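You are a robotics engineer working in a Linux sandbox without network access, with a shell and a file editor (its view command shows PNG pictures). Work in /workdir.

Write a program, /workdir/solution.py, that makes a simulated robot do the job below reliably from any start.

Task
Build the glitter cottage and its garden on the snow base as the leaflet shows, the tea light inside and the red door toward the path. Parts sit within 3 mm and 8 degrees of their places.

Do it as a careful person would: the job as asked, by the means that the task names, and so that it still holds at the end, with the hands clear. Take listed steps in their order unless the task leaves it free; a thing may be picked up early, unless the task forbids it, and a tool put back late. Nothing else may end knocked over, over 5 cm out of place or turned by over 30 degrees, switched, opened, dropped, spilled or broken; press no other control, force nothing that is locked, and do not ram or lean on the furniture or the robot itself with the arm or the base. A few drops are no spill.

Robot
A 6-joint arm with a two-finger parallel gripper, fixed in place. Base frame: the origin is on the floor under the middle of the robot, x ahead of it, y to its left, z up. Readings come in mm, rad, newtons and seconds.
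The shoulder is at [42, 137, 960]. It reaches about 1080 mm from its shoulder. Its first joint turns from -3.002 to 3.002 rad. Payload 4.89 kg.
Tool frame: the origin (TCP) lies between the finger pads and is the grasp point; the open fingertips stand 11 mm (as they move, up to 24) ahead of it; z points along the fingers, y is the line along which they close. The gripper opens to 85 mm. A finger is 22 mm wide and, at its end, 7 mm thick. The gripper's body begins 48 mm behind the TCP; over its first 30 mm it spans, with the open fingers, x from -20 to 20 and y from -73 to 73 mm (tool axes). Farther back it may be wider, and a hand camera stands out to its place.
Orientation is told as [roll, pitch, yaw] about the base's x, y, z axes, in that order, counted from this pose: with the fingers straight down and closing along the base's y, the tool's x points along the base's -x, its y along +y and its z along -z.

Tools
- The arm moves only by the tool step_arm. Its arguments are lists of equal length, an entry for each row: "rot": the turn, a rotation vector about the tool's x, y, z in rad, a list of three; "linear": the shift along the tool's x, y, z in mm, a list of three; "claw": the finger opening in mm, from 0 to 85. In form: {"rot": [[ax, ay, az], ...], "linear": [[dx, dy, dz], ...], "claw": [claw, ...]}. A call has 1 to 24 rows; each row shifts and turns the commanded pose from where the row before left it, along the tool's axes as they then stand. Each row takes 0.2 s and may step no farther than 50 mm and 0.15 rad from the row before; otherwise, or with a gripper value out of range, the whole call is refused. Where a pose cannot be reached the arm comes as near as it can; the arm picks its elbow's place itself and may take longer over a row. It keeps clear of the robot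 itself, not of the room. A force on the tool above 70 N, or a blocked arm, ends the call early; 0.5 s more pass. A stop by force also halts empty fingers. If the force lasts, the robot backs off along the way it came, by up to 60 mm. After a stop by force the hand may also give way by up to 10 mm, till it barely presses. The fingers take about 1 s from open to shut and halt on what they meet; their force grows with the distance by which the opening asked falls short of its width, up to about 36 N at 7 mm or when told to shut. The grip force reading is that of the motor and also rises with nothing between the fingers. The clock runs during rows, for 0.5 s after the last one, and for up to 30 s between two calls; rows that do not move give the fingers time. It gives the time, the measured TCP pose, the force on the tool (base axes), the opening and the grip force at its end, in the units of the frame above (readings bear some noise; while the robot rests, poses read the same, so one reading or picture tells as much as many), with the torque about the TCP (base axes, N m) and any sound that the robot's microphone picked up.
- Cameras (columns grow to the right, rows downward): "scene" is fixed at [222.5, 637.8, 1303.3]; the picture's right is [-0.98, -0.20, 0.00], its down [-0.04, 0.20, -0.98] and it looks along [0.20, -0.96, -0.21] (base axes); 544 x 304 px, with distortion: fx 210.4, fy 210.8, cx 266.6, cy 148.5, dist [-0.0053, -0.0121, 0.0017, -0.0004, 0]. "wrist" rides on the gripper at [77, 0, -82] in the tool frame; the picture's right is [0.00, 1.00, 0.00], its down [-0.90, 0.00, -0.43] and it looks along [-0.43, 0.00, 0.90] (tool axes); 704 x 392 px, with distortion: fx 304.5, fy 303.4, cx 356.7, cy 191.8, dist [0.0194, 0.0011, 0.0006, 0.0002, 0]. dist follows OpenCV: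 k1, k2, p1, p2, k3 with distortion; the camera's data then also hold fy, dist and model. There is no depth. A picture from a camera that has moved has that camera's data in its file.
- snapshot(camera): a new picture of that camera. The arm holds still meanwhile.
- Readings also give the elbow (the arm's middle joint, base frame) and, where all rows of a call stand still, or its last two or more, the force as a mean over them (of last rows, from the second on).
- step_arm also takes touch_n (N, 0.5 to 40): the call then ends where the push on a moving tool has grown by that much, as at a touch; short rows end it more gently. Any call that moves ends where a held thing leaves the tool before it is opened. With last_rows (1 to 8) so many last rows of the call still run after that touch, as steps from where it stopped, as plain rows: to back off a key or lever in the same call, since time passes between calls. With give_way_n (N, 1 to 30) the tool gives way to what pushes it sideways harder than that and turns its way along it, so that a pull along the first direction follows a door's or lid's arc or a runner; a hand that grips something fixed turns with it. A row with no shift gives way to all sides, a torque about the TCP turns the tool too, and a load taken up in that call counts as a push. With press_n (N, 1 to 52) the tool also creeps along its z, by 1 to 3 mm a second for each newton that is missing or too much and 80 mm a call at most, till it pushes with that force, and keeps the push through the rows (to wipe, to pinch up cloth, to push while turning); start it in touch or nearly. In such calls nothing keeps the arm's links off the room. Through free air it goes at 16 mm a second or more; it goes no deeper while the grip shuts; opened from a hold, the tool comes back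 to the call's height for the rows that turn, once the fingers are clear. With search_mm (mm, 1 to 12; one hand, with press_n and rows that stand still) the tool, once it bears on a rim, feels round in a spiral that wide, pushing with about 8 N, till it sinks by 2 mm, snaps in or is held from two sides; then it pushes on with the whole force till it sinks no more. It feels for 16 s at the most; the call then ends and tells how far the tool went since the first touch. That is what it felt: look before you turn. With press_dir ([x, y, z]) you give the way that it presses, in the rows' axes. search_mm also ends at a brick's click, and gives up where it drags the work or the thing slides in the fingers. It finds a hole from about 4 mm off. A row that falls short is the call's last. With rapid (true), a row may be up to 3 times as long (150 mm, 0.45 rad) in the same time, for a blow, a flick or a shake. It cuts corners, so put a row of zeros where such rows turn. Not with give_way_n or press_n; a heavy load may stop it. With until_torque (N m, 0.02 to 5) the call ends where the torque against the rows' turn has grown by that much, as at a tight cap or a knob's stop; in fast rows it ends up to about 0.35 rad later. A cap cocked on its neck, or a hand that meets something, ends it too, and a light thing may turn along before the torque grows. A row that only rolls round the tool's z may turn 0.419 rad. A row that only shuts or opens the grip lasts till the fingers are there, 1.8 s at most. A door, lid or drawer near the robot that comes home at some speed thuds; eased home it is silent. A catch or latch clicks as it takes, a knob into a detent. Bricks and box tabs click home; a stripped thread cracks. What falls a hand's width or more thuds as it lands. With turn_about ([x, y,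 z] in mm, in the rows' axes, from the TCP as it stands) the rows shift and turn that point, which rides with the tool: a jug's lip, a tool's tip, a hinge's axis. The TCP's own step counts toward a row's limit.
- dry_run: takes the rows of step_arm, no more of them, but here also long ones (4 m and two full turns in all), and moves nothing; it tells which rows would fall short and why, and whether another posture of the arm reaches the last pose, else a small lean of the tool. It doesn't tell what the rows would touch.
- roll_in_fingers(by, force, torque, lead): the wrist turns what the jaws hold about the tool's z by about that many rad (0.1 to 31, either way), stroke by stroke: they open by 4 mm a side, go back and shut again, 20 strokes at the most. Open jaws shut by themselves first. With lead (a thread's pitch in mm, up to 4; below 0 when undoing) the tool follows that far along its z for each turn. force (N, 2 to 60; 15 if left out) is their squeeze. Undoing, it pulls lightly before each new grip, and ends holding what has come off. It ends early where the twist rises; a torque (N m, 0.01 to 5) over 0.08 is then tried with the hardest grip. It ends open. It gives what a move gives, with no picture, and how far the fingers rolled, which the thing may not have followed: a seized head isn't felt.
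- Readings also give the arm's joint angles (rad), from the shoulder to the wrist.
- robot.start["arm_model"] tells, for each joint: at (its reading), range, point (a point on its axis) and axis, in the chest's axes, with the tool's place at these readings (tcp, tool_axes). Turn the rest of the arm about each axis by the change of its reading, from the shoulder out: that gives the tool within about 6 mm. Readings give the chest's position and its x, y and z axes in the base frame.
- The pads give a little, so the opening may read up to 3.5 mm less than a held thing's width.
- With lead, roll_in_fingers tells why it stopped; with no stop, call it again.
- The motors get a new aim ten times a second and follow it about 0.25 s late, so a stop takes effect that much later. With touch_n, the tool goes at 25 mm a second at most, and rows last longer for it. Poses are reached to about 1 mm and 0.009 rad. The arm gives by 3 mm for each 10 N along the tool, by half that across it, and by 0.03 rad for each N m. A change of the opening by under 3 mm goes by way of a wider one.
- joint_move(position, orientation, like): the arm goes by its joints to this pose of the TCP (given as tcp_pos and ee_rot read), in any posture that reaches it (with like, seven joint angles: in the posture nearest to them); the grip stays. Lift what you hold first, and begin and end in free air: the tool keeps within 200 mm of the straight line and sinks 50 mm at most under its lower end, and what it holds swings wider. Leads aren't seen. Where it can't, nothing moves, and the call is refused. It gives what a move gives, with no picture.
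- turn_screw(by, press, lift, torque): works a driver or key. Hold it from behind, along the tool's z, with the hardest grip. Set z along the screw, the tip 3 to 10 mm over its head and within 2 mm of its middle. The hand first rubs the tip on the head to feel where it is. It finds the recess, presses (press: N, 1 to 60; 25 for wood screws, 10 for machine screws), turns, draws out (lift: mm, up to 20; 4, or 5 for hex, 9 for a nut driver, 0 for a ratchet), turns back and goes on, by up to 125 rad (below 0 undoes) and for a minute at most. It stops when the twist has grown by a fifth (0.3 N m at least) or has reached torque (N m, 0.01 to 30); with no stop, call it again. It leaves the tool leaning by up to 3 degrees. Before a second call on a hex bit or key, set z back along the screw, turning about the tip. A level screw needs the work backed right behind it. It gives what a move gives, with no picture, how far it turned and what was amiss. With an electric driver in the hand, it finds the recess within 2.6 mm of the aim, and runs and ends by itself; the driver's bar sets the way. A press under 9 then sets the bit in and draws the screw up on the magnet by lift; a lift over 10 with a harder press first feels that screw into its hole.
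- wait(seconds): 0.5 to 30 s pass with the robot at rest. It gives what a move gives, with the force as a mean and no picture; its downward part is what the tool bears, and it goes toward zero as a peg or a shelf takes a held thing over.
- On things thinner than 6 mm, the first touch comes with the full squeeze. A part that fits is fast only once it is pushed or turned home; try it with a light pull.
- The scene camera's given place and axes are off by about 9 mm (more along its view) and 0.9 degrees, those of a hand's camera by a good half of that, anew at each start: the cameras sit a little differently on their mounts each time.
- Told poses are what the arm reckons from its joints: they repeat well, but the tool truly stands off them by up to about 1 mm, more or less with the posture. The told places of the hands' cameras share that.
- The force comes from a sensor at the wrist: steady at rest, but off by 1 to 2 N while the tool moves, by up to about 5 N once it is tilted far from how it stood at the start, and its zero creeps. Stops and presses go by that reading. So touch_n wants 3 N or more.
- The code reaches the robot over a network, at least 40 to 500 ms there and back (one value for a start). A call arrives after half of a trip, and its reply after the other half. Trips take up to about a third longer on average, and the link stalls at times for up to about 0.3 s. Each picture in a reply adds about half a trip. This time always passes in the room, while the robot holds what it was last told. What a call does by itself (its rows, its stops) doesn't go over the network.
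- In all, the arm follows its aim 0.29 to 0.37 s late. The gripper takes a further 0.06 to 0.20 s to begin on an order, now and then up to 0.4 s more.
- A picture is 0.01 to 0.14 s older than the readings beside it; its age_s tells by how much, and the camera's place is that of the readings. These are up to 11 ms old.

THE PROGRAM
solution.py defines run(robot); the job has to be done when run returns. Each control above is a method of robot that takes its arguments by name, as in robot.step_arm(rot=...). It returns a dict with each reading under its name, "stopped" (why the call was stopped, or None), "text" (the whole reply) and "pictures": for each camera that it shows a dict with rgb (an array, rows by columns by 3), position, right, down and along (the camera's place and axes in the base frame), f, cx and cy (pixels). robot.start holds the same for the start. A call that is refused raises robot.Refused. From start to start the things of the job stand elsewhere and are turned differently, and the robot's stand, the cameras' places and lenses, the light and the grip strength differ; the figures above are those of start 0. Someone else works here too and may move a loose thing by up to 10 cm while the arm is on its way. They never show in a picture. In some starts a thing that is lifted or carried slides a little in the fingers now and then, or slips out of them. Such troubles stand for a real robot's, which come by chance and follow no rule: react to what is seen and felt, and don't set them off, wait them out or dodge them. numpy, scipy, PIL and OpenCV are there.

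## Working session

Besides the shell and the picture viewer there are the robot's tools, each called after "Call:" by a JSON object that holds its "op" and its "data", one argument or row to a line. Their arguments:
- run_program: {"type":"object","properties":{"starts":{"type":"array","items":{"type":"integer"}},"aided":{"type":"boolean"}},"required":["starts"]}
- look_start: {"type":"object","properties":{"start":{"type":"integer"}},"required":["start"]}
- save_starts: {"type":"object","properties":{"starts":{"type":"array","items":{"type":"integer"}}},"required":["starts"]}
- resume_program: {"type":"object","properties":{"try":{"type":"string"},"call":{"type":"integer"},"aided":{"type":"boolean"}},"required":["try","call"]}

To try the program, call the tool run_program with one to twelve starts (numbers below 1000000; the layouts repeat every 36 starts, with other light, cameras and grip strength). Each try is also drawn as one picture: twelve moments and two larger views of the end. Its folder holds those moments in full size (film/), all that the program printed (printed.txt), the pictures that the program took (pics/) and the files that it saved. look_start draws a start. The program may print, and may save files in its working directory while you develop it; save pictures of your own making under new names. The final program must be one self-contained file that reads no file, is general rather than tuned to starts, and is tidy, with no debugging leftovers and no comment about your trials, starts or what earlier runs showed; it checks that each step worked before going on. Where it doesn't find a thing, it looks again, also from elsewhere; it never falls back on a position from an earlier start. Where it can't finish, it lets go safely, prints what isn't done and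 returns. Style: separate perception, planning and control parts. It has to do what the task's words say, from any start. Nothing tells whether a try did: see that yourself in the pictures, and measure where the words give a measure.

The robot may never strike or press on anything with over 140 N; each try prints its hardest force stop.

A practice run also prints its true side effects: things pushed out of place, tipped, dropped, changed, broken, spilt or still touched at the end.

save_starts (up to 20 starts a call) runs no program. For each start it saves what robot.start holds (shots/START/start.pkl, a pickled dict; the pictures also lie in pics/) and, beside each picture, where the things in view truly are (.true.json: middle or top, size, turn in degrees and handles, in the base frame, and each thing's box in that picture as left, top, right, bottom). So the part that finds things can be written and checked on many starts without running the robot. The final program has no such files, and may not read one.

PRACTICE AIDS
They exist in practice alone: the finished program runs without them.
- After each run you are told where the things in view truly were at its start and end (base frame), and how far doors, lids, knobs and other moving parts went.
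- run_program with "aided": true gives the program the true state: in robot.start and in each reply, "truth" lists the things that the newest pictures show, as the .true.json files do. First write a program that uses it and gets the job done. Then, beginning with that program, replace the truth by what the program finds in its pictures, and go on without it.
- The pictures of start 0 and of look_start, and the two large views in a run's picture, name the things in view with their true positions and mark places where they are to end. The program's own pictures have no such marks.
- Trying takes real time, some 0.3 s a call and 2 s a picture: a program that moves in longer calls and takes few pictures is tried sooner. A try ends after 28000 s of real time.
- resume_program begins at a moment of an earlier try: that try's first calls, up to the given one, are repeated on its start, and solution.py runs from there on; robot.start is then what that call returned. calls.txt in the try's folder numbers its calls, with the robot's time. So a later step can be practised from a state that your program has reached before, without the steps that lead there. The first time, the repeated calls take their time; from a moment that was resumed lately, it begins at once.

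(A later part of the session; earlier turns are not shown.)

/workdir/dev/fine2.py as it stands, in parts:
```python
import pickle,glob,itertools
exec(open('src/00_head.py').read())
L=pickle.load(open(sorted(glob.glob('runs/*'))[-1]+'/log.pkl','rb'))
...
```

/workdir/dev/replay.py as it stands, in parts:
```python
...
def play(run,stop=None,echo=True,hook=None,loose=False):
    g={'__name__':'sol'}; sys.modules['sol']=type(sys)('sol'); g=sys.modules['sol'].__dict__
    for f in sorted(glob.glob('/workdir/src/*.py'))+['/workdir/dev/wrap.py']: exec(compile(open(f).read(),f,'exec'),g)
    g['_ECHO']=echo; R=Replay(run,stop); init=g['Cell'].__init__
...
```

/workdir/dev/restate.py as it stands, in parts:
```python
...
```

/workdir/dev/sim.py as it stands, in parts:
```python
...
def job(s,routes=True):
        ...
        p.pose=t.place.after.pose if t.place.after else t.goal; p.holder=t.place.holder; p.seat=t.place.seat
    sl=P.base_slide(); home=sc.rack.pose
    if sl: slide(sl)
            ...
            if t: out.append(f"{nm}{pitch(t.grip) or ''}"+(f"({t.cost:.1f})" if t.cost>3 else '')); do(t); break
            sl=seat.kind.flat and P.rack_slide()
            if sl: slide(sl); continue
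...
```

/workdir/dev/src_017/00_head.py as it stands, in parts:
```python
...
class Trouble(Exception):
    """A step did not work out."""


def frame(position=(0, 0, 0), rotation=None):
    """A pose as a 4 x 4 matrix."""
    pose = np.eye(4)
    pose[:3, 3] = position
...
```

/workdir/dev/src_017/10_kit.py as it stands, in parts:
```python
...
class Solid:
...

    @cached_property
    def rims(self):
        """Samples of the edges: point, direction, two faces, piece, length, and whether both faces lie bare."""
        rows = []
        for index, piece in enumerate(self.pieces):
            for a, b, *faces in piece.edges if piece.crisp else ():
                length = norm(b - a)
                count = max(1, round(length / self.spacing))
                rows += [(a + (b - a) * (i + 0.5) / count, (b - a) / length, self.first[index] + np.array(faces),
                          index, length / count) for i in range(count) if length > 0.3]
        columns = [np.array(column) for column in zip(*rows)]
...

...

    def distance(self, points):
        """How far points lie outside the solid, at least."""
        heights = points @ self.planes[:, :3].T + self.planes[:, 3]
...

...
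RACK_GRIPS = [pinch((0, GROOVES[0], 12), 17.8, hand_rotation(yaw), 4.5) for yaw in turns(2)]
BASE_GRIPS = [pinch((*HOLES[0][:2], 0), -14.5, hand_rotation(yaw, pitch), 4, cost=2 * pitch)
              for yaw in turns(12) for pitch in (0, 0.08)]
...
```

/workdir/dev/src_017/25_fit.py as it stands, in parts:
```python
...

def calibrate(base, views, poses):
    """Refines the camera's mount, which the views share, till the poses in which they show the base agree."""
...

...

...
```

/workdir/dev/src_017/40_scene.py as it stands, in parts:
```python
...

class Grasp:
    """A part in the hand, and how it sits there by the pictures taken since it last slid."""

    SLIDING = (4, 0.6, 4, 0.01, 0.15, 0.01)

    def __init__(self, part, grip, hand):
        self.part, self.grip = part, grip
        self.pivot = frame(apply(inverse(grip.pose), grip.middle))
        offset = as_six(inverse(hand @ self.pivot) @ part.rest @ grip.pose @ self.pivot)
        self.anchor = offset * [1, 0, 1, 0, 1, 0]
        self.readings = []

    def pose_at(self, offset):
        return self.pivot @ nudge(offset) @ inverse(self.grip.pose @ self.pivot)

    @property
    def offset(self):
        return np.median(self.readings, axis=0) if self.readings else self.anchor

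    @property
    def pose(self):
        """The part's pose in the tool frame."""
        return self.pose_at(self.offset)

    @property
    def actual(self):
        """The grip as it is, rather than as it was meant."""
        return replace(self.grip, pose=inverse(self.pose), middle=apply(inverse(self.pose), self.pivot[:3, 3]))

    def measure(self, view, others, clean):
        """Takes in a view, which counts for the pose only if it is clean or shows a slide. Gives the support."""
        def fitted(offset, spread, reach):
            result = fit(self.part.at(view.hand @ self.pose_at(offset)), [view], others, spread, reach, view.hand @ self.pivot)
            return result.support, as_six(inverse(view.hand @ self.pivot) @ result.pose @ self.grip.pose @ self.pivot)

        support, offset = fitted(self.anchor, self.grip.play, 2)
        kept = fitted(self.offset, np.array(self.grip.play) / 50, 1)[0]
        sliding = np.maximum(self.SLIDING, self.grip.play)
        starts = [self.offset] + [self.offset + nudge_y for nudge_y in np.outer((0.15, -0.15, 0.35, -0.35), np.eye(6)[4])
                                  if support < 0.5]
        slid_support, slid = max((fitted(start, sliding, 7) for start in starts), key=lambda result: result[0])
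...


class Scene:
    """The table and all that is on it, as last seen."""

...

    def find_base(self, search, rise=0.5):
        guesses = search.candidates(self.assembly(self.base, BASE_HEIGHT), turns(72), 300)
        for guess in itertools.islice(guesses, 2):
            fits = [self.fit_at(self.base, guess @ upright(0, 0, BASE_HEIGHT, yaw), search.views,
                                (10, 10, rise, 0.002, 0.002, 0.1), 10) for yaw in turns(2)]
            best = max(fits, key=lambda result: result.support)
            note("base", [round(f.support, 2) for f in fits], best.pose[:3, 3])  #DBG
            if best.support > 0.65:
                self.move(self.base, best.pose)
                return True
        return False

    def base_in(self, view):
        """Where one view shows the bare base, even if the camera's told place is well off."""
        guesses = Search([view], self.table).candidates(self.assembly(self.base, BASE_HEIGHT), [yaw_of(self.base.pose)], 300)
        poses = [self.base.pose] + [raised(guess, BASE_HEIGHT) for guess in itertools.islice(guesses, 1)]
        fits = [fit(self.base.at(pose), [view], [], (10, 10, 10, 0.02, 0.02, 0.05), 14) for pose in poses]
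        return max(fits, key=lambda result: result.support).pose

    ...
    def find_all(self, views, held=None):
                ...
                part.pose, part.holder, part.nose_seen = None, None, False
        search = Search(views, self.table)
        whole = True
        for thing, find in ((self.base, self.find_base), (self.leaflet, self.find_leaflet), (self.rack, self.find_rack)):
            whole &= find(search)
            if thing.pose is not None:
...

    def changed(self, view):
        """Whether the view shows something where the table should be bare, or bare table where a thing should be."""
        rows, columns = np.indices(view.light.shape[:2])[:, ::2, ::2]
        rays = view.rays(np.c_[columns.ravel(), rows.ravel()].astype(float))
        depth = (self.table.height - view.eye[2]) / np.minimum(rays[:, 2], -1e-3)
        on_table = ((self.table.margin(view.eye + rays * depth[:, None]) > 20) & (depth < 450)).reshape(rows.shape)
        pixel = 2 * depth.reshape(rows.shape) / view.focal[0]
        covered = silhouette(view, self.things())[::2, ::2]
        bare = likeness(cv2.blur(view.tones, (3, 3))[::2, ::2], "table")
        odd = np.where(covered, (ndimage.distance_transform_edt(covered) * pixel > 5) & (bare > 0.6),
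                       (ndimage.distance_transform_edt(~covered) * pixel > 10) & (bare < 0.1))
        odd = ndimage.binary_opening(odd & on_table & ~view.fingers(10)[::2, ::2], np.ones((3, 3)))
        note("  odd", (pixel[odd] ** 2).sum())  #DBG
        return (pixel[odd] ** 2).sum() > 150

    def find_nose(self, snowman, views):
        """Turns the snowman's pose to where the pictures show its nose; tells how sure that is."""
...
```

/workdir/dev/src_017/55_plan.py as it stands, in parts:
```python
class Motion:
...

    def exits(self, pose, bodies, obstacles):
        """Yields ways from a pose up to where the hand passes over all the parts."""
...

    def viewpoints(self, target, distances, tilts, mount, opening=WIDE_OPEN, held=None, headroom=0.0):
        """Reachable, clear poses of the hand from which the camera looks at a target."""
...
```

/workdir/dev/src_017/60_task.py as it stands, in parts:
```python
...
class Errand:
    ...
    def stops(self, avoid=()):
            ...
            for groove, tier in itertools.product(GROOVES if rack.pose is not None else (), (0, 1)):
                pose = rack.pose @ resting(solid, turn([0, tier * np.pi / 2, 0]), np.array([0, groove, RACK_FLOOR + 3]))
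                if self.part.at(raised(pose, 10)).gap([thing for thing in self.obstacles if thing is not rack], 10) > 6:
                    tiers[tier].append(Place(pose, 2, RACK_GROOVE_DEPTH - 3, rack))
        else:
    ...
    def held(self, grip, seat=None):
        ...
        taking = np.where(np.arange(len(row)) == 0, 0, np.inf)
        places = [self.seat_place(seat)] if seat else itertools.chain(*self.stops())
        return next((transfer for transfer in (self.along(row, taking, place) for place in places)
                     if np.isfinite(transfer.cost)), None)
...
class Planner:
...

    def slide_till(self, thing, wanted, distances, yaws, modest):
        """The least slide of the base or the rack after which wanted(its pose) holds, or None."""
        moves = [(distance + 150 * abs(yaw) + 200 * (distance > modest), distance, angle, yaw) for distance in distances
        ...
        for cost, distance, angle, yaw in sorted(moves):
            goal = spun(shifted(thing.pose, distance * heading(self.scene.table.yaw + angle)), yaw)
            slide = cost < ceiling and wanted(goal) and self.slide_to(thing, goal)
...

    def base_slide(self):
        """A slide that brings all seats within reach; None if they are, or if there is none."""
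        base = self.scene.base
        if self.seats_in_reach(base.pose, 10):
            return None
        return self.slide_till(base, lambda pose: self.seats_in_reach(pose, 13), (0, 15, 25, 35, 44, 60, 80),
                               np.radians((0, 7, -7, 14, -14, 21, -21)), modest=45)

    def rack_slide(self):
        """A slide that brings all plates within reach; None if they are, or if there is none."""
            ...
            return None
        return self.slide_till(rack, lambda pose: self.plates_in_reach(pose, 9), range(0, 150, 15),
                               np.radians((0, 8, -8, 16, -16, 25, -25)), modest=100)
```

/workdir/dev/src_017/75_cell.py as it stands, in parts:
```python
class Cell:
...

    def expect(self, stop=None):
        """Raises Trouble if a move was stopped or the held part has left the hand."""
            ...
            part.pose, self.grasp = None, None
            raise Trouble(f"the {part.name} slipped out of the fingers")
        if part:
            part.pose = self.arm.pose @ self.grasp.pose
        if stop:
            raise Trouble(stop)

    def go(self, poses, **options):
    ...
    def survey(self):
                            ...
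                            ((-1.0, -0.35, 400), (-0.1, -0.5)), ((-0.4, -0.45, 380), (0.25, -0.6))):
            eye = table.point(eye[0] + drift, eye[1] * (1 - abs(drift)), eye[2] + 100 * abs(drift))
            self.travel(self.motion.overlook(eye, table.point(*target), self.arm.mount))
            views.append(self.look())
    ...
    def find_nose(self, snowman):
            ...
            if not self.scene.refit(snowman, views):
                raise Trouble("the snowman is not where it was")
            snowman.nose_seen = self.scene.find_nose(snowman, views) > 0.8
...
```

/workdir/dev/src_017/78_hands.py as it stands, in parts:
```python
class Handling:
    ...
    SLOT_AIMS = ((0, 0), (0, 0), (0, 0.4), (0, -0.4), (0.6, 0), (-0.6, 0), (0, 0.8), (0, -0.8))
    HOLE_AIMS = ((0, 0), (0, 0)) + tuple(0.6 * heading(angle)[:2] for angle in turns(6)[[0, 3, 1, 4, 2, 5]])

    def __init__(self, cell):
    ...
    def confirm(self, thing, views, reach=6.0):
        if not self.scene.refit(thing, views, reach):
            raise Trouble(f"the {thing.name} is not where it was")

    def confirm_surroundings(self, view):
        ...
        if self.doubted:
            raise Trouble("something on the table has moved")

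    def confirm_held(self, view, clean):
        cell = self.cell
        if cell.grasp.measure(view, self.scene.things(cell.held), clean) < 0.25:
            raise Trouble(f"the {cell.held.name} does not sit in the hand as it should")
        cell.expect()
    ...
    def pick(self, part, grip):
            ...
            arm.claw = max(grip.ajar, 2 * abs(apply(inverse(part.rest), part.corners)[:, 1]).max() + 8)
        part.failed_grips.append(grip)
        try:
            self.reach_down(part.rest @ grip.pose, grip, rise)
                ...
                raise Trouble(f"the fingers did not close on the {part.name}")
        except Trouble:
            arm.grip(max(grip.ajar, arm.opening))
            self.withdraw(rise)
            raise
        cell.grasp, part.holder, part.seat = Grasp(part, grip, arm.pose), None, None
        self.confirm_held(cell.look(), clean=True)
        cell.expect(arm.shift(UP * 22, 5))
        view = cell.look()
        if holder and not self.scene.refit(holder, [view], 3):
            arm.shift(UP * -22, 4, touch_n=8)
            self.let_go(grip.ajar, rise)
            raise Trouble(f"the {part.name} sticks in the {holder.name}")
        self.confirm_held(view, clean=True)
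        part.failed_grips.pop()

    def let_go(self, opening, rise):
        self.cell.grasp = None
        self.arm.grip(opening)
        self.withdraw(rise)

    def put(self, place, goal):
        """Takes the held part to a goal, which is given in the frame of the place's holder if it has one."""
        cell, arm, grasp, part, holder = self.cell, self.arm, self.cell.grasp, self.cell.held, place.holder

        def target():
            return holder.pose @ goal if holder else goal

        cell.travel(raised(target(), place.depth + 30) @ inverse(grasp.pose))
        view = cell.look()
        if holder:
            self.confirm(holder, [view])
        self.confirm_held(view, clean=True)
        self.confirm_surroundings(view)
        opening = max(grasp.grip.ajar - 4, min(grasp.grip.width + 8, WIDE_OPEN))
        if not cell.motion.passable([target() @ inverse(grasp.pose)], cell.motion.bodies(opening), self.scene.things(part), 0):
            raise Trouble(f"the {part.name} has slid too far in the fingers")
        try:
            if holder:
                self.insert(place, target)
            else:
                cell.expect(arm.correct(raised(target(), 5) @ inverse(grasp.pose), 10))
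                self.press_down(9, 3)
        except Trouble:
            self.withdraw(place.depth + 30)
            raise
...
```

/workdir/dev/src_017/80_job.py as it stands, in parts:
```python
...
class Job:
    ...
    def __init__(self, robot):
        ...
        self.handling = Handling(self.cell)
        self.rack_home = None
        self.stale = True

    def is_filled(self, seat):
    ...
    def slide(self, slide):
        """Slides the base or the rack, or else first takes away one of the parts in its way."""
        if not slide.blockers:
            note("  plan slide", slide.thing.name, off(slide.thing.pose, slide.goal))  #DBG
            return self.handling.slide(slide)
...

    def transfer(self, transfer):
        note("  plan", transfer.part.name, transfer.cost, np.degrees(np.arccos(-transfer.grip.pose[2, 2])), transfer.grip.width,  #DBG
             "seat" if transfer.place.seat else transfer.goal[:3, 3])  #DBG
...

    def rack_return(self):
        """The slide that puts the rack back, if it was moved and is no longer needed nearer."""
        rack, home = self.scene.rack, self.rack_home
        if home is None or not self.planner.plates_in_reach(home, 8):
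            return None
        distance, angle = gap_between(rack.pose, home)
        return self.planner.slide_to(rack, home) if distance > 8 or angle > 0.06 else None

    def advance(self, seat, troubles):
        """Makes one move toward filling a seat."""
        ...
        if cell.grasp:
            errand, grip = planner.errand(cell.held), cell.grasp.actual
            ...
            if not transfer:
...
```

View /workdir/view/a.png

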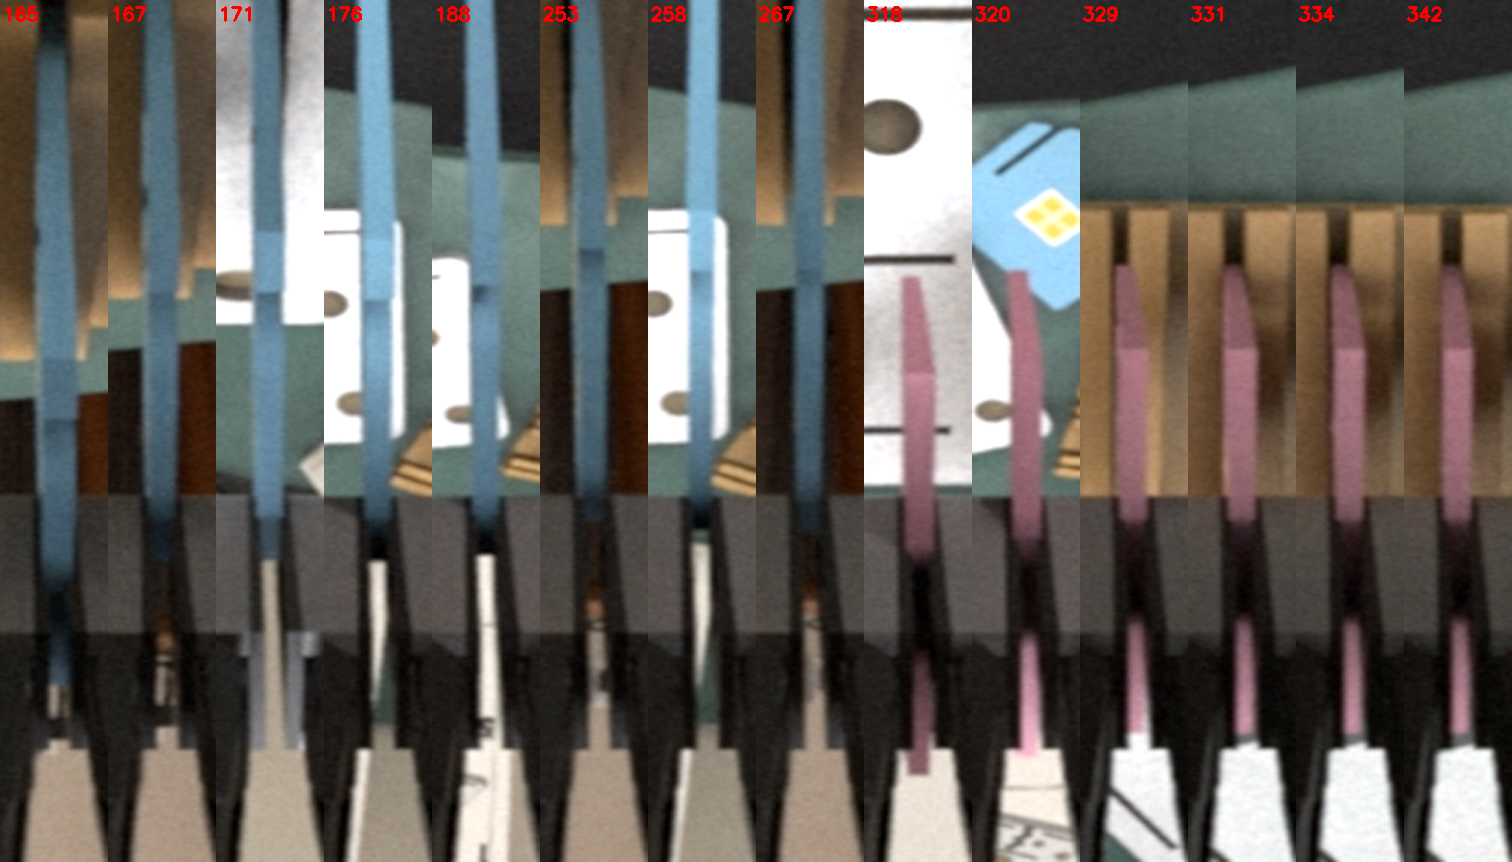

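```bash
cd /workdir/dev; cat /tmp/r2.txt | grep start; cat > t23.py <<'EOF'
from st import *
def rim_slide(view, solid, pose, pivot, dbg=None):
    """pose: plate in the base frame; pivot (x,z) in plate"""
    eye = apply(inverse(pose), view.eye)
    body = [p for p in solid.pieces if p.crisp]; colour = body[0].colour
    corners = np.unique(np.vstack([p.corners[:, ::2] for p in body]).round(2), axis=0)
    at = lambda xz: np.stack([xz[..., 0], 0 * xz[..., 0], xz[..., 1]], -1)
    around = np.array([heading(a)[:2] for a in turns(12) + 0.1])
    cover = (solid.distance(at(corners[:, None] + 0.3 * around)) < 0).mean(1)
    corners = corners[(abs(cover - 0.5) > 0.05) & (cover < 0.99)]
    middle = (pivot - eye[::2]); base_angle = np.arctan2(middle[1], middle[0])
    def bearing(xz): d = xz - eye[::2]; return wrap(np.arctan2(d[..., 1], d[..., 0]) - base_angle)
    angles = np.arange(-1.3, 1.3, 0.0015)
    rays = at(np.array([np.cos(angles + base_angle), np.sin(angles + base_angle)]).T)
    flat_eye = eye * [1, 0, 1]
    depth = solid.cast(flat_eye, rays)[0]; seen = np.isfinite(depth)
    depth = np.interp(angles, angles[seen], depth[seen])
    pixels = view.project(apply(pose, flat_eye + rays * depth[:, None]))
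    inside = view.within(pixels, 3)
    light = view.read(cv2.GaussianBlur(view.light, (0, 0), 0.8), pixels[None])[0]
    tones = view.tone(light)
    lit = np.clip((tones[:, 2] + 2.2) / 0.8, 0, 1) * inside
    region = np.cumsum((likeness(tones, colour) - 0.35) * lit) * 0.0015 * view.focal[0]
    step = norm(ndimage.gaussian_filter1d(tones * [2, 2, 1], 2, axis=0, order=1)) * 6 * lit
    step = step / (step + 0.1)
    to = at(corners) - flat_eye
    visible = solid.cast(flat_eye, unit(to))[0] > norm(to) - 0.5
    moves = np.array(list(itertools.product(np.arange(-5, 5.1, 0.5), np.arange(-28, 2.1, 0.5), np.arange(-0.3, 0.31, 0.02))))
    arms = corners - pivot; c, s = np.cos(moves[:, 2:]), np.sin(moves[:, 2:])
    moved = pivot + moves[:, None, :2] + np.stack([c * arms[:, 0] + s * arms[:, 1], c * arms[:, 1] - s * arms[:, 0]], -1)
    b = bearing(moved)
    score = KR * (np.interp(b.max(1), angles, region) - np.interp(b.min(1), angles, region)) + KS * np.interp(b[:, visible], angles, step).sum(1)
    score -= KP * (abs(moves[:, 0]) + abs(moves[:, 2]) * 40 + 0.1 * abs(moves[:, 1]))
    still = norm(moves * [1, 1, 40]) < 1.1
    if dbg is not None: dbg.update(angles=angles, step=step, region=region, b=bearing(corners[visible]))
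    return moves[score.argmax()], score.max() - score[still].max()
KR,KS,KP=1,5,1
if __name__=='__main__':
  for run in sys.argv[1:]:
    L=Log(run); last=None
    for i in sorted(L.S):
        sc=L.scene(i); h=L.held(i,sc)
        if not(h and h[0].kind.flat): last=None; continue
        p,g,pose=h
        if last is None: last=pose
        v=L.view(i); nm={'fence':'picket fence'}.get(p.name,p.name); T=[t for t in L.truth(i) if t['name']==nm]
        if not T: continue
        P=v.hand@last; c=min((apply(inverse(P),t['centre'])-p.solid.centre*[1,0,1] for t in T),key=norm)
        m,gain=rim_slide(v,p.solid,P,g.middle[::2])
        est=m[:2]+np.array([1,-1])*m[2]*(p.solid.centre[::2]-g.middle[::2])[::-1]
        bad=norm(c[::2])>2
        if bad or gain>2: print(run[-2:],i,p.name[:6],'p%.0f'%np.degrees(np.arccos(min(1,-g.pose[2,2]))),L.S[i]['by'][-1][:4],'true',c[::2].round(1),'est',est.round(1),'rot %.2f gain %.0f'%(m[2],gain),'' if bad else 'FALSE')
        else: print('.',end='')
EOF
timeout 300 python t23.py 017_start16 017_start24
```

```text
.16 167 window p40 pick true [ -1.8 -20.1] est [-0.  -7.5] rot 0.00 gain 7 
16 171 window p40 put true [ -1.8 -20. ] est [ -0. -20.] rot 0.00 gain 24 
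16 176 window p40 surv true [ -0.1 -19.7] est [  1.4 -19.5] rot -0.04 gain 15 
16 178 window p40 surv true [  0.1 -19.9] est [  1.4 -19.5] rot -0.04 gain 21 
16 180 window p40 surv true [  1.1 -19.7] est [ -0.5 -19. ] rot 0.00 gain 11 
16 182 window p40 surv true [  0.5 -19.7] est [  0.7 -19. ] rot -0.02 gain 15 
16 185 window p40 put true [  0.5 -19.6] est [  0.5 -13.5] rot 0.00 gain 11 
16 188 window p40 surv true [ -3.2 -20.8] est [ -0. -21.] rot 0.00 gain 20 
16 190 window p40 surv true [ -3.3 -20. ] est [ -0.5 -21. ] rot 0.00 gain 23 
16 192 window p40 surv true [ -3.5 -20.7] est [ -0.  -20.5] rot 0.00 gain 16 
16 194 window p40 surv true [ -3.  -20.1] est [ -0.  -20.5] rot 0.00 gain 19 
16 197 window p40 put true [ -3.2 -20.3] est [ -0. -13.] rot 0.00 gain 12 
16 199 window p40 line true [ -2.1 -20.8] est [ -0.  -11.5] rot 0.00 gain 9 
16 204 window p40 surv true [ -3.9 -20.3] est [ -0.  -21.5] rot 0.00 gain 21 
16 206 window p40 surv true [ -3.1 -20.7] est [ -0. -21.] rot 0.00 gain 22 
16 208 window p40 surv true [ -3.3 -21. ] est [ -0. -21.] rot 0.00 gain 14 
16 210 window p40 surv true [ -3.5 -20.2] est [ -0. -21.] rot 0.00 gain 19 
16 213 window p40 put true [ -3.4 -20.8] est [ -0.  -12.5] rot 0.00 gain 10 
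16 216 window p40 surv true [ -3.7 -21.1] est [ -0. -21.] rot 0.00 gain 18 
16 218 window p40 surv true [ -3.5 -20.6] est [ -0. -21.] rot 0.00 gain 22 
16 220 window p40 surv true [ -3.8 -20.8] est [ -0.  -20.5] rot 0.00 gain 16 
16 222 window p40 surv true [ -3.6 -20.2] est [ -0.  -20.5] rot 0.00 gain 19 
16 225 window p40 put true [ -3.8 -21.1] est [ -0.5 -11.5] rot 0.00 gain 13 
16 227 window p40 line true [ -2.4 -20.9] est [ -0.  -12.5] rot 0.00 gain 10 
16 232 window p40 surv true [ -1.6 -24.2] est [ -0. -24.] rot 0.00 gain 22 
16 234 window p40 surv true [ -1.1 -24.2] est [ -1. -24.] rot 0.00 gain 25 
16 236 window p40 surv true [ -0.9 -24. ] est [ -1. -24.] rot 0.00 gain 15 
16 238 window p40 surv true [ -1.  -23.7] est [ -0.  -23.5] rot 0.00 gain 18 
16 241 window p40 put true [ -1.5 -24.1] est [ -0.  -13.5] rot 0.00 gain 13 
16 244 window p40 surv true [ -1.3 -24.6] est [ -0.  -23.5] rot 0.00 gain 21 
16 246 window p40 surv true [ -0.9 -24.8] est [  0.2 -24. ] rot -0.02 gain 20 
16 248 window p40 surv true [ -1.1 -24.3] est [ -0.  -23.5] rot 0.00 gain 14 
16 250 window p40 surv true [ -1.4 -23.9] est [ -0.  -23.5] rot 0.00 gain 18 
16 253 window p40 put true [ -5.8 -27.1] est [ -0.  -12.5] rot 0.00 gain 9 
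16 258 window p40 surv true [ -0.9 -25.1] est [ -0. -23.] rot 0.00 gain 17 
16 260 window p40 surv true [ -1.3 -25.3] est [  2.  -25.5] rot 0.00 gain 23 
16 262 window p40 surv true [ -1.4 -25.8] est [ -0. -23.] rot 0.00 gain 13 
16 264 window p40 surv true [ -0.6 -25.7] est [  1.4 -24.5] rot -0.04 gain 17 
16 267 window p40 put true [ -0.6 -25.5] est [ -0.  -13.5] rot 0.00 gain 11 
.....16 320 side w p0 surv true [ 0.1 -2.6] est [-0. -4.] rot 0.00 gain 6 
16 322 side w p0 surv true [ 0.4 -2.8] est [-0. -4.] rot 0.00 gain 3 
16 324 side w p0 surv true [-0.1 -2.7] est [-0.  -3.5] rot 0.00 gain 5 
16 326 side w p0 surv true [ 0.3 -2.7] est [-0. -4.] rot 0.00 gain 7 
16 329 side w p0 put true [ 0.5 -8. ] est [ -0. -10.] rot 0.00 gain 12 
16 331 side w p0 line true [ 0.8 -8.8] est [-0.  -9.5] rot 0.00 gain 10 
16 334 side w p0 line true [ 0.3 -8.8] est [-0.  -9.5] rot 0.00 gain 10 
16 342 side w p0 line true [ 0.6 -8.6] est [-0.  -9.5] rot 0.00 gain 10 
...............................................................
```

```bash
cd /workdir/dev; cat /tmp/r2.txt | grep start; cat > /tmp/e2.py <<'EOF'
import sys; sys.path.insert(0,'/workdir/dev')
from ed import *
edit('00_head.py','''    """A step did not work out."""
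''','''    """A step did not work out."""


class Surprise(Trouble):
    """Things are not where they were last seen."""
''')
edit('10_kit.py','''    def distance(self, points):
        """How far points lie outside the solid, at least."""''','''    @cached_property
    def outline(self):
        """The corners of a plate's outline, in its middle plane."""
        corners = np.unique(np.vstack([piece.corners * [1, 0, 1] for piece in self.pieces if piece.crisp]).round(2), axis=0)
        ring = np.array([heading(angle + 0.1)[[0, 2, 1]] for angle in turns(12)])
        cover = (self.distance(corners[:, None] + 0.3 * ring) < 0).mean(1)
        return corners[(abs(cover - 0.5) > 0.05) & (cover < 1)]

    def distance(self, points):
        """How far points lie outside the solid, at least."""''',
'''BASE_GRIPS = [pinch((*HOLES[0][:2], 0), -14.5, hand_rotation(yaw, pitch), 4, cost=2 * pitch)''',
'''BASE_GRIPS = [pinch((*HOLES[0][:2], 0), -26, hand_rotation(yaw, pitch), 3, cost=2 * pitch)''')

edit('25_fit.py','''def calibrate(base, views, poses):''','''def slide_of_plate(view, plate, pivot):
    """How a plate that is seen edge-on has slid in its own plane, about a pivot (both in its frame).

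    The bearings of its ends and corners are compared with the colours and steps along its rim.
    Gives the shift and turn, and how much better they go with the picture than no slide does.
    """
    solid, eye = plate.solid, apply(inverse(plate.pose), view.eye) * [1, 0, 1]
    ahead = unit(pivot - eye)
    aside = np.cross([0, 1, 0], ahead)
    bearings = np.arange(-1.3, 1.3, 0.5 / view.focal[0])
    rays = np.outer(np.cos(bearings), ahead) + np.outer(np.sin(bearings), aside)
    depth = solid.cast(eye, rays)[0]
    depth = np.interp(bearings, bearings[np.isfinite(depth)], depth[np.isfinite(depth)])
    pixels = view.project(apply(plate.pose, eye + rays * depth[:, None]))
    tones = view.read(view.tones, pixels[None])[0]
    lit = np.clip((tones[:, 2] + 2.2) / 0.8, 0, 1) * view.within(pixels, 3)
    extent = np.cumsum((likeness(tones, solid.colours[0]) - 0.35) * lit) / 2
    step = norm(ndimage.gaussian_filter1d(tones * [2, 2, 1], 2, axis=0, order=1)) * lit
    step = 5 * step / (step + 0.018)

    slides = np.stack(np.meshgrid(np.arange(-6, 6.1, 0.5), 0, np.arange(-28, 2.1, 0.5), 0, np.linspace(-0.3, 0.3, 31), 0), -1)
    slides = slides.reshape(-1, 6)
    corners = (solid.outline - pivot) @ turn(slides[:, 3:]).transpose(0, 2, 1) + slides[:, None, :3] + pivot - eye
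    corners = np.arctan2(corners @ aside, corners @ ahead)
    visible = solid.cast(eye, unit(solid.outline - eye))[0] > norm(solid.outline - eye) - 0.5
    score = (np.interp(corners.max(1), bearings, extent) - np.interp(corners.min(1), bearings, extent)
             + np.interp(corners[:, visible], bearings, step).sum(1) - abs(slides) @ [1, 0, 0.1, 0, 40, 0])
    return slides[score.argmax()], score.max() - score[norm(slides * [1, 0, 1, 0, 40, 0]) < 1.1].max()


def calibrate(base, views, poses):''')

between('40_scene.py','class Grasp:','class Scene:','''class Grasp:
    """A part in the hand, and how it sits there by the pictures taken since it last slid."""

    SLIDING = (4, 0.6, 4, 0.01, 0.15, 0.01)

    def __init__(self, part, grip, hand):
        self.part, self.grip = part, grip
        self.pivot = frame(apply(inverse(grip.pose), grip.middle))
        self.first = self.anchor = self.offset_of(inverse(hand) @ part.rest) * [1, 0, 1, 0, 1, 0]
        self.readings = []
        self.jammed = False

    def pose_at(self, offset):
        return self.pivot @ nudge(offset) @ inverse(self.grip.pose @ self.pivot)

    def offset_of(self, pose):
        return as_six(inverse(self.pivot) @ pose @ self.grip.pose @ self.pivot)

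    @property
    def offset(self):
        return np.median(self.readings, axis=0) if self.readings else self.anchor

    @property
    def pose(self):
        """The part's pose in the tool frame."""
        return self.pose_at(self.offset)

    @property
    def actual(self):
        """The grip as it is, rather than as it was meant."""
        return replace(self.grip, pose=inverse(self.pose), middle=apply(inverse(self.pose), self.pivot[:3, 3]))

    @property
    def firm(self):
        """Whether the part has slid too little to need a new grip."""
        slide = self.anchor - self.first
        return norm(slide[:3]) < 7.5 and abs(slide[4]) < 0.15

    def shift_by(self, shift):
        """Notes that the part sits elsewhere by this shift, in the tool frame."""
        self.anchor, self.readings = self.offset + np.r_[shift, 0, 0, 0], []

    def fitted(self, view, others, offset, spread, reach):
        result = fit(self.part.at(view.hand @ self.pose_at(offset)), [view], others, spread, reach, view.hand @ self.pivot)
        return result.support, self.offset_of(inverse(view.hand) @ result.pose)

    def slide_seen(self, view, others):
        """The offset to which the view shows the part to have slid, or None."""
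        if self.part.kind.flat and not self.grip.edgewise:
            pivot = self.actual.middle * [1, 0, 1]
            slide, gain = slide_of_plate(view, self.part.at(view.hand @ self.pose), pivot)
            note("  rim", slide[::2], gain)  #DBG
            return self.offset_of(self.pose @ frame(pivot) @ nudge(slide) @ frame(-pivot)) if gain > 3 else None
        kept = self.fitted(view, others, self.offset, np.array(self.grip.play) / 2, 1)[0]
        down = -view.hand[2, :3] * [1, 0, 1]
        starts = [self.offset + np.r_[drop * down, 0, tilt, 0] for drop in (0, 7, 14, 21) for tilt in (0, 0.25, -0.25)]
        spread = np.maximum(self.SLIDING, self.grip.play)
        support, slid = max((self.fitted(view, others, start, spread, 6) for start in starts[:1 if kept > 0.5 else None]),
                            key=lambda result: result[0])
        moved = norm(apply(self.pose_at(slid), self.part.solid.corners) - apply(self.pose, self.part.solid.corners)).max()
        note("  kept", kept, "slid", support, moved)  #DBG
        return slid if moved > 1.5 and support > max(kept + 0.12, 0.45) else None

    def measure(self, view, others, clean):
        """Takes in a view, which counts for the pose only if it is clean or shows a slide. Gives the support."""
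        slid = self.slide_seen(view, others)
        if slid is not None:
            note("  SLID", (slid - self.first) * [1, 1, 1, 1e3, 1e3, 1e3])  #DBG
            self.anchor, self.readings = slid, []
        support, offset = self.fitted(view, others, self.anchor, self.grip.play, 2)
        note("  held", offset * [1, 1, 1, 1e3, 1e3, 1e3], support)  #DBG
        if clean or not self.readings:
            self.readings.append(offset)
        return support


class Prospect:
    """What a view should show of known things, on a coarse grid of its pixels."""

    STEP = 4

    def __init__(self, view, things, table):
        rows, columns = np.indices(view.light.shape[:2])[:, ::self.STEP, ::self.STEP] + (self.STEP - 1) / 2
        rays = view.rays(np.c_[columns.ravel(), rows.ravel()])
        depth, _, colours = cast(things, view.eye, rays)
        depth = np.minimum(depth, (table.height - view.eye[2]) / np.minimum(rays[:, 2], -1e-3))
        self.view, self.depth, self.colours = view, depth.reshape(rows.shape), colours.reshape(rows.shape)
        self.points = view.eye + rays.reshape(*rows.shape, 3) * self.depth[..., None]
        self.cell = self.STEP * self.depth / view.focal[0]

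    def coarse(self, image):
        return cv2.resize(np.float32(image), self.depth.shape[::-1], interpolation=cv2.INTER_AREA)

    def fine(self, grid):
        return cv2.resize(np.float32(grid), self.view.size, interpolation=cv2.INTER_NEAREST)


''')
between('40_scene.py','    def changed(self, view):','    def find_nose(','''    def changed(self, view):
        """Whether, near the hand, the view shows something on the bare table, or bare table in a thing's stead."""
        prospect = Prospect(view, self.things(), self.table)
        points, bare = prospect.points, prospect.colours == "table"
        green = likeness(prospect.coarse(view.tones), "table")
        odd = np.where(bare, (ndimage.distance_transform_edt(bare) * prospect.cell > 10) & (green < 0.1),
                       (ndimage.distance_transform_edt(~bare) * prospect.cell > 7) & (green > 0.6))
        odd &= (norm((points - view.hand[:3, 3])[..., :2]) < 140) & (self.table.margin(points) > 25)
        odd &= (self.leaflet.solid.distance(apply(inverse(self.leaflet.pose), points)) > 30)
        odd = ndimage.binary_opening(odd & (prospect.coarse(view.fingers(12)) == 0), np.ones((2, 2)))
        note("  odd", (prospect.cell[odd] ** 2).sum())  #DBG
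        return (prospect.cell[odd] ** 2).sum() > 150

''')
between('40_scene.py','    def find_base(self, search, rise=0.5):','    def base_in(','''    def find_base(self, search, rise=0.5):
        """Finds the base, and shifts each view by the little that it takes to show the base just there."""
        base, views = self.base, search.views
        for guess in itertools.islice(search.candidates(self.assembly(base, BASE_HEIGHT), turns(72), 300), 2):
            pose = max((self.fit_at(base, guess @ upright(0, 0, BASE_HEIGHT, yaw), views, (10, 10, rise, 0.002, 0.002, 0.1), 10)
                        for yaw in turns(2)), key=lambda result: result.support).pose
            fits = [self.fit_at(base, pose, [view], (2, 2, 0.5, 0.002, 0.002, 0.004), 5) for view in views]
            note("base", [round(float(f.support), 2) for f in fits], pose[:3, 3])  #DBG
            if np.average([result.support for result in fits], weights=[result.amount + 1 for result in fits]) > 0.68:
                self.move(base, pose)
                for view, result in zip(views, fits):
                    if result.support > 0.6:
                        view.hand = pose @ inverse(result.pose) @ view.hand
                return True
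        return False

''')
edit('40_scene.py','''        search = Search(views, self.table)
        whole = True
        for thing, find in ((self.base, self.find_base), (self.leaflet, self.find_leaflet), (self.rack, self.find_rack)):
''','''        whole = self.find_base(Search(views, self.table))
        search = Search(views, self.table)
        search.explain([self.base] + self.riders(self.base))
        for thing, find in ((self.leaflet, self.find_leaflet), (self.rack, self.find_rack)):
''')

between('55_plan.py','    def exits(self','    def viewpoints(','''    def exits(self, pose, bodies, obstacles, level):
        """Yields ways from a pose up to where the hand and its load are above a level."""
        lowest = min(apply(pose @ place, solid.corners)[:, 2].min() for solid, place in bodies)
        needed = max(0.0, level - lowest)
        margin = np.clip(self.room(pose, bodies, obstacles)[0] - 2, 0.5, 8)
        inward = unit((self.kinematics.origin - pose[:3, 3]) * [1, 1, 0])
        middle = unit((self.scene.table.point(-1.3, 0) - pose[:3, 3]) * [1, 1, 0])
        pulls = [0 * UP] + [way * length for length in (30, 70, 130, 220) for way in (inward, middle)]
        for extra, pull in itertools.product((0, 70), pulls):
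            for share in (0.7, 0.35, 0.0) if pull.any() and needed else (0.0,):
                bend, end = raised(pose, share * needed), shifted(pose, UP * (needed + extra) + pull)
                way = [pose] + (line_of_poses(pose, bend, 20) if share else []) + line_of_poses(bend, end, 20)
                if self.passable(way[1:], bodies, obstacles, margin):
                    yield way
                    break

    def route_above(self, level, start, goal, bodies, obstacles, tries, margin):
        """Poses that lead up from the start, across above a level, and down to the goal; or None."""
        outs, ins = (self.exits(pose, bodies, obstacles, level) for pose in (start, goal))
        ways_out, ways_in = [], []
        for _ in range(tries):
            ways_out += itertools.islice(outs, 1)
            ways_in += itertools.islice(ins, 1)
            pairs = [(out, back) for out in ways_out[-1:] for back in ways_in] + [
                (out, back) for out in ways_out[:-1] for back in ways_in[-1:]]
            for out, back in pairs:
                least = min(margin, self.room([out[-1], back[-1]], bodies, obstacles).min() - 1)
                crossings = [line_of_poses(out[-1], back[-1], 30)] * (len(bodies) > 1) + [self.kinematics.sweep(out[-1], back[-1])]
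                for crossing in crossings:
                    if self.passable(crossing, bodies, obstacles, least):
                        return out[1:] + out[-1:] + crossing + back[::-1]
        return None

    def route(self, start, goal, opening, held=None):
        """Poses that lead from start to goal: over the top of everything, or with a load as low as is safe."""
        bodies, obstacles = self.bodies(opening, held), self.scene.things(*([held[0]] if held else []))
        height = self.scene.table.height
        top = 22 + max((part.corners[:, 2].max() for part in obstacles if isinstance(part, Part)), default=height + 105)
        for level in [level for level in (height + 48, height + 88) if held and level < top] + [top]:
            route = self.route_above(level, start, goal, bodies, obstacles, *((14, 15) if level == top else (1, 20)))
            if route:
                return route
        raise Trouble("no clear way for the arm")

''')

edit('60_task.py','''                pose = rack.pose @ resting(solid, turn([0, tier * np.pi / 2, 0]), np.array([0, groove, RACK_FLOOR + 3]))
''','''                corner_first = turn([0, tier * np.pi / 2 + 0.04, 0])
                pose = rack.pose @ resting(solid, corner_first, np.array([0, groove, RACK_FLOOR]))
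''','Place(pose, 2, RACK_GROOVE_DEPTH - 3, rack)','Place(pose, 2, RACK_GROOVE_DEPTH, rack)',
'''        places = [self.seat_place(seat)] if seat else itertools.chain(*self.stops())
''','''        anyhow = (Place(resting(self.kind.solid, turn(UP * yaw) @ self.part.pose[:3, :3], spot))
                  for spot, _ in self.spots() for yaw in turns(8))
        places = [self.seat_place(seat)] if seat else itertools.chain(*self.stops(), anyhow)
''',
'''    def slide_till(self, thing, wanted, distances, yaws, modest):
        """The least slide of the base or the rack after which wanted(its pose) holds, or None."""''',
'''    def slide_till(self, thing, home, wanted, distances, yaws, modest):
        """The slide that takes the base or the rack least far from home, so that wanted(its pose) holds; or None."""''',
'goal = spun(shifted(thing.pose, distance','goal = spun(shifted(home, distance',
'def base_slide(self):','def base_slide(self, home):','def rack_slide(self):','def rack_slide(self, home):',
'self.slide_till(base, lambda','self.slide_till(base, home, lambda','self.slide_till(rack, lambda','self.slide_till(rack, home, lambda',
'if self.seats_in_reach(base.pose, 10):','if self.seats_in_reach(base.pose, 9):')

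edit('75_cell.py','raise Trouble(f"the {part.name} slipped out of the fingers")','raise Surprise(f"the {part.name} slipped out of the fingers")',
'''        if stop:
            raise Trouble(stop)
''','''        if stop and not (touch_is_fine and self.arm.touched):
            raise Surprise(stop)
''','def expect(self, stop=None):','def expect(self, stop=None, touch_is_fine=False):',
'raise Trouble("the snowman is not where it was")','raise Surprise("the snowman is not where it was")',
'''            eye = table.point(eye[0] + drift, eye[1] * (1 - abs(drift)), eye[2] + 100 * abs(drift))
''','''            depth = max(eye[0] + drift, -0.7 if self.grasp else -2)
            eye = table.point(depth, eye[1] * (1 - abs(drift)), eye[2] + 100 * abs(drift))
''')

edit('78_hands.py','raise Trouble(f"the {thing.name} is not where it was")','raise Surprise(f"the {thing.name} is not where it was")',
'raise Trouble("something on the table has moved")','raise Surprise("something on the table has moved")',
'''    HOLE_AIMS = ((0, 0), (0, 0)) + tuple(0.6 * heading(angle)[:2] for angle in turns(6)[[0, 3, 1, 4, 2, 5]])
''','''    GROOVE_AIMS = tuple((0, across) for across in (0, 0.6, -0.6, 1.2, -1.2, 1.8, -1.8, 2.4, -2.4))
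    HOLE_AIMS = ((0, 0), (0, 0)) + tuple(0.6 * heading(angle)[:2] for angle in turns(6)[[0, 3, 1, 4, 2, 5]])
    HOVER = 4.5
''','''        if cell.grasp.measure(view, self.scene.things(cell.held), clean) < 0.25:
            raise''','''        if cell.grasp.measure(view, self.scene.things(cell.held), clean) < 0.25 and not cell.grasp.jammed:
            cell.grasp.jammed = True
            raise''',
'''        part.failed_grips.append(grip)
        try:''','''        try:''','''        except Trouble:
            arm.grip(max(grip.ajar, arm.opening))''','''        except Trouble:
            part.failed_grips.append(grip)
            arm.grip(max(grip.ajar, arm.opening))''')
between('78_hands.py','        cell.grasp, part.holder, part.seat = Grasp(','    def transfer(self','''        cell.grasp, part.holder, part.seat = Grasp(part, grip, arm.pose), None, None
        self.confirm_held(cell.look(), clean=True)
        cell.expect(arm.shift(UP * 22, 5))
        view = cell.look()
        seen = cell.grasp.measure(view, self.scene.things(part), clean=True) > 0.25
        if not (seen and cell.grasp.firm) or holder and not self.scene.refit(holder, [view], 3):
            arm.shift(UP * -22, 2, touch_n=5)
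            self.let_go(grip.ajar, rise + 22)
            raise Surprise(f"the {part.name} did not come up as it should")
        part.failed_grips.clear()

    def let_go(self, opening, rise):
        self.cell.grasp = None
        self.arm.grip(opening)
        self.withdraw(rise)

    def put(self, place, goal):
        """Takes the held part to a goal, which is given in the frame of the place's holder if it has one."""
        cell, arm, grasp, part, holder = self.cell, self.arm, self.cell.grasp, self.cell.held, place.holder

        def target():
            return holder.pose @ goal if holder else goal

        cell.travel(raised(target(), place.depth + 30) @ inverse(grasp.pose))
        view = cell.look()
        if holder:
            self.confirm(holder, [view])
        self.confirm_held(view, clean=True)
        self.confirm_surroundings(view)
        opening = max(grasp.grip.ajar - 4, min(grasp.grip.width + 8, WIDE_OPEN))
        hand = target() @ inverse(grasp.pose)
        if place.seat and not grasp.firm or not cell.motion.passable([hand], cell.motion.bodies(opening), self.scene.things(part), 0):
            raise Trouble(f"the {part.name} has slid too far in the fingers")
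        try:
            if holder:
                self.insert(place, target)
            else:
                cell.expect(arm.correct(raised(hand, 22), 10))
                self.lower(27, 3)
        except Trouble:
            self.withdraw(place.depth + 30)
            raise
        part.pose, part.holder, part.seat = (place.after.pose if place.after else target()), holder, place.seat
        self.let_go(opening, max(place.depth + 30, overhead(part.solid, target(), grasp.grip)))
        view = cell.look()
        if holder:
            self.confirm(holder, [view], 3)
        self.confirm(part, [view], 4 if holder else 8)
        note("  seated", off(target(), part.pose))  #DBG

    def lower(self, distance, force):
        """Lowers the held part by this distance, or till it bears on something; tells whether it does."""
        self.cell.expect(self.arm.shift(UP * -distance, 1.2, touch_n=force, rest=3), touch_is_fine=True)
        return self.arm.touched

    def line_up(self, place, target, aim):
        """Brings the held part just over its guides, by the pictures of both."""
        cell, arm, grasp, kind = self.cell, self.arm, self.cell.grasp, self.cell.held.kind
        for reach in (2, 1.5):
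            view = cell.look()
            self.confirm(place.holder, [view], reach)
            self.confirm_held(view, clean=False)
            axes = (place.holder.pose @ place.seat.pose if place.seat else place.holder.pose)[:2, :2].T
            hand = raised(target(), place.depth + self.HOVER) @ inverse(grasp.pose)
            distance, angle = gap_between(hand, arm.pose)
            if angle > 0.012 or distance > 2.5:
                cell.expect(arm.correct(hand, 10))
            heights = apply(target(), kind.solid.corners)[:, 2]
            foot = kind.solid.corners[heights < heights.min() + 0.5].mean(0)
            tolerance = (1, 0.2) if not place.seat else (0.3, 0.1) if kind.flat else (0.5, 0.5) if kind is ROOF else (0.18, 0.18)
            if not arm.settle(apply(grasp.pose, foot), apply(target(), foot) + np.r_[aim @ axes, 0],
                              axes / np.array(tolerance)[:, None]):
                break
        cell.expect()

    def insert(self, place, target):
        """Lowers the held part into its guides; where it meets their rim, it lifts and aims again."""
        cell, arm, grasp = self.cell, self.arm, self.cell.grasp

        def height():
            return (arm.pose @ grasp.pose - target())[2, 3]

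        def hover(beside=0 * UP):
            return shifted(target(), beside + UP * (place.depth + self.HOVER)) @ inverse(grasp.pose)

        if not place.seat:
            cell.expect(arm.correct(raised(hover(5.5 * place.holder.pose[:3, 1]), 22), 10))
            if self.lower(22 + self.HOVER + 5, 2.5):
                note("  rail", height() - place.depth)  #DBG
                grasp.shift_by(arm.pose[2, :3] * (place.depth - height() - 0.5))
            cell.expect(arm.shift(UP * (place.depth + self.HOVER - height()), 2))
        cell.expect(arm.correct(hover(), 5, touch_n=5), touch_is_fine=True)
        aims = self.GROOVE_AIMS if not place.seat else self.SLOT_AIMS if cell.held.kind.flat else self.HOLE_AIMS
        for aim in np.array(() if arm.touched else aims):
            self.line_up(place, target, aim)
            cell.expect(arm.follow([], rest=2))
            free = arm.force
            if place.depth:
                self.lower(height() - place.depth + 2.5, 12 if place.seat else 3)
            note("  entry", aim, height(), arm.force - free)  #DBG
            if (arm.force - free)[2] < 2.5:
                self.lower(height() + 2, 6 if place.seat else 3)
                note("  down", height(), arm.force - free)  #DBG
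                if height() < np.clip(place.depth - 3, 2.5, 7):
                    return
            note("  JAM")  #DBG
            cell.expect(arm.shift(UP * (max(place.depth - height(), 0) + self.HOVER + 0.5), 2))
        grasp.jammed = True
        raise Trouble(f"the {cell.held.name} does not go into its place")

''')

edit('80_job.py','''        self.rack_home = None
''','''        self.homes = {}
''','''        if not slide.blockers:
''','''        self.homes.setdefault(slide.thing, slide.thing.pose)
        if not slide.blockers:
''','''    def rack_return(self):''','''    def home(self, thing):
        return self.homes.get(thing, thing.pose)

    def rack_return(self):''',
'''        rack, home = self.scene.rack, self.rack_home
        if home is None or not self.planner.plates_in_reach(home, 8):
            return None
        distance, angle = gap_between(rack.pose, home)
        return self.planner.slide_to(rack, home) if distance > 8 or angle > 0.06 else None
''','''        rack, home = self.scene.rack, self.home(self.scene.rack)
        distance, angle = gap_between(rack.pose, home)
        if (distance > 8 or angle > 0.06) and self.planner.plates_in_reach(home, 8):
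            return self.planner.slide_to(rack, home)
        return None
''',
'def advance(self, seat, troubles):','def advance(self, seat):',
'''            errand, grip = planner.errand(cell.held), cell.grasp.actual
            fitting = cell.held.kind is seat.kind and grip.precise and not cell.held.faceless and troubles < 2
            transfer = fitting and errand.held(grip, seat) or errand.held(grip)
''','''            errand, grasp = planner.errand(cell.held), cell.grasp
            ready = grasp.grip.precise and grasp.firm and not grasp.jammed and not cell.held.faceless
            transfer = ready and cell.held.kind is seat.kind and errand.held(grasp.actual, seat) or errand.held(grasp.actual)
''','planner.base_slide()','planner.base_slide(self.home(self.scene.base))','planner.rack_slide()','planner.rack_slide(self.home(self.scene.rack))',
'''            self.rack_home = self.scene.rack.pose if self.rack_home is None else self.rack_home
''','','if step(len(troubles)):','if step():','''                self.stale = True
                if len''','''                self.stale |= isinstance(trouble, Surprise) or not self.cell.grasp
                if len''','lambda troubles: self.is_filled(seat) or self.advance(seat, troubles)','lambda: self.is_filled(seat) or self.advance(seat)',
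'np.arccos(-transfer.grip.pose[2, 2])','np.arccos(min(1, -transfer.grip.pose[2, 2]))')
EOF
python /tmp/e2.py; sed -i 's/P.base_slide()/P.base_slide(sc.base.pose)/; s/P.rack_slide()/P.rack_slide(home)/' sim.py; python - <<'EOF'
s=open('/workdir/dev/wrap.py').read()
s=s.replace('''    if _ECHO: print''','''    if a[0] == "TROUBLE" and sum("TROUBLE" in n for n in _NOTES) >= _MOST: raise KeyboardInterrupt("too many troubles")
    if _ECHO: print''').replace("_ECHO = False","_ECHO = False; _MOST = 5")
open('/workdir/dev/wrap.py','w').write(s)
EOF
sh build.sh; timeout 200 python sim.py 3 16 24; cat > t24.py <<'EOF'
from st import *
import st
for run in sys.argv[1:]:
    L=Log(run); out=[]; t0=time.time(); st.note=lambda *a: out.append((i,round(a[1])))
    for i in sorted(L.S):
        if L.S[i]['by'][-1] in('pick','put','slide'): L.scene(i).changed(L.view(i))
    print(run,len(out),[o for o in out if o[1]>0],round(time.time()-t0))
EOF
timeout 250 python t24.py 017_start16 017_start24; cat /tmp/r2.txt | grep start
```

```text
2511 solution.py
3 6s TL WG DG SW SW ro GT10 GT10 CT10 la10 sn20 fe(3.6) fe
16 4s [snow base 25mm 7d] TL10 [rack 0mm -25d] WG-40 DG20 [back] SW SW10(3.1) ro40(3.4) GT10 GT-30(3.7) CT10 la10 sn fe(3.4) fe
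24 8s [snow base 25mm -0d] TL [rack 0mm -25d] WG40 DG30 [back] SW <stage30 1.7> SW ro30 GT20 GT30 CT20 la sn10 fe(3.1) fe
017_start16 67 [(66, 1378), (281, 639), (283, 663), (285, 230), (296, 426), (307, 6667), (312, 6567), (314, 6536), (316, 6365), (318, 2405), (329, 673), (349, 544), (351, 466), (362, 413), (365, 258), (367, 297), (369, 410), (372, 2391), (383, 756), (391, 514), (393, 538), (404, 421), (408, 216), (410, 304), (412, 413), (415, 2521), (454, 103), (483, 603), (494, 7845), (505, 616), (517, 754)] 9
017_start24 44 [(127, 84), (364, 629)] 6
017_start8 1000
```

```bash
pkill -f restate.py
```

```text
(no output)
```

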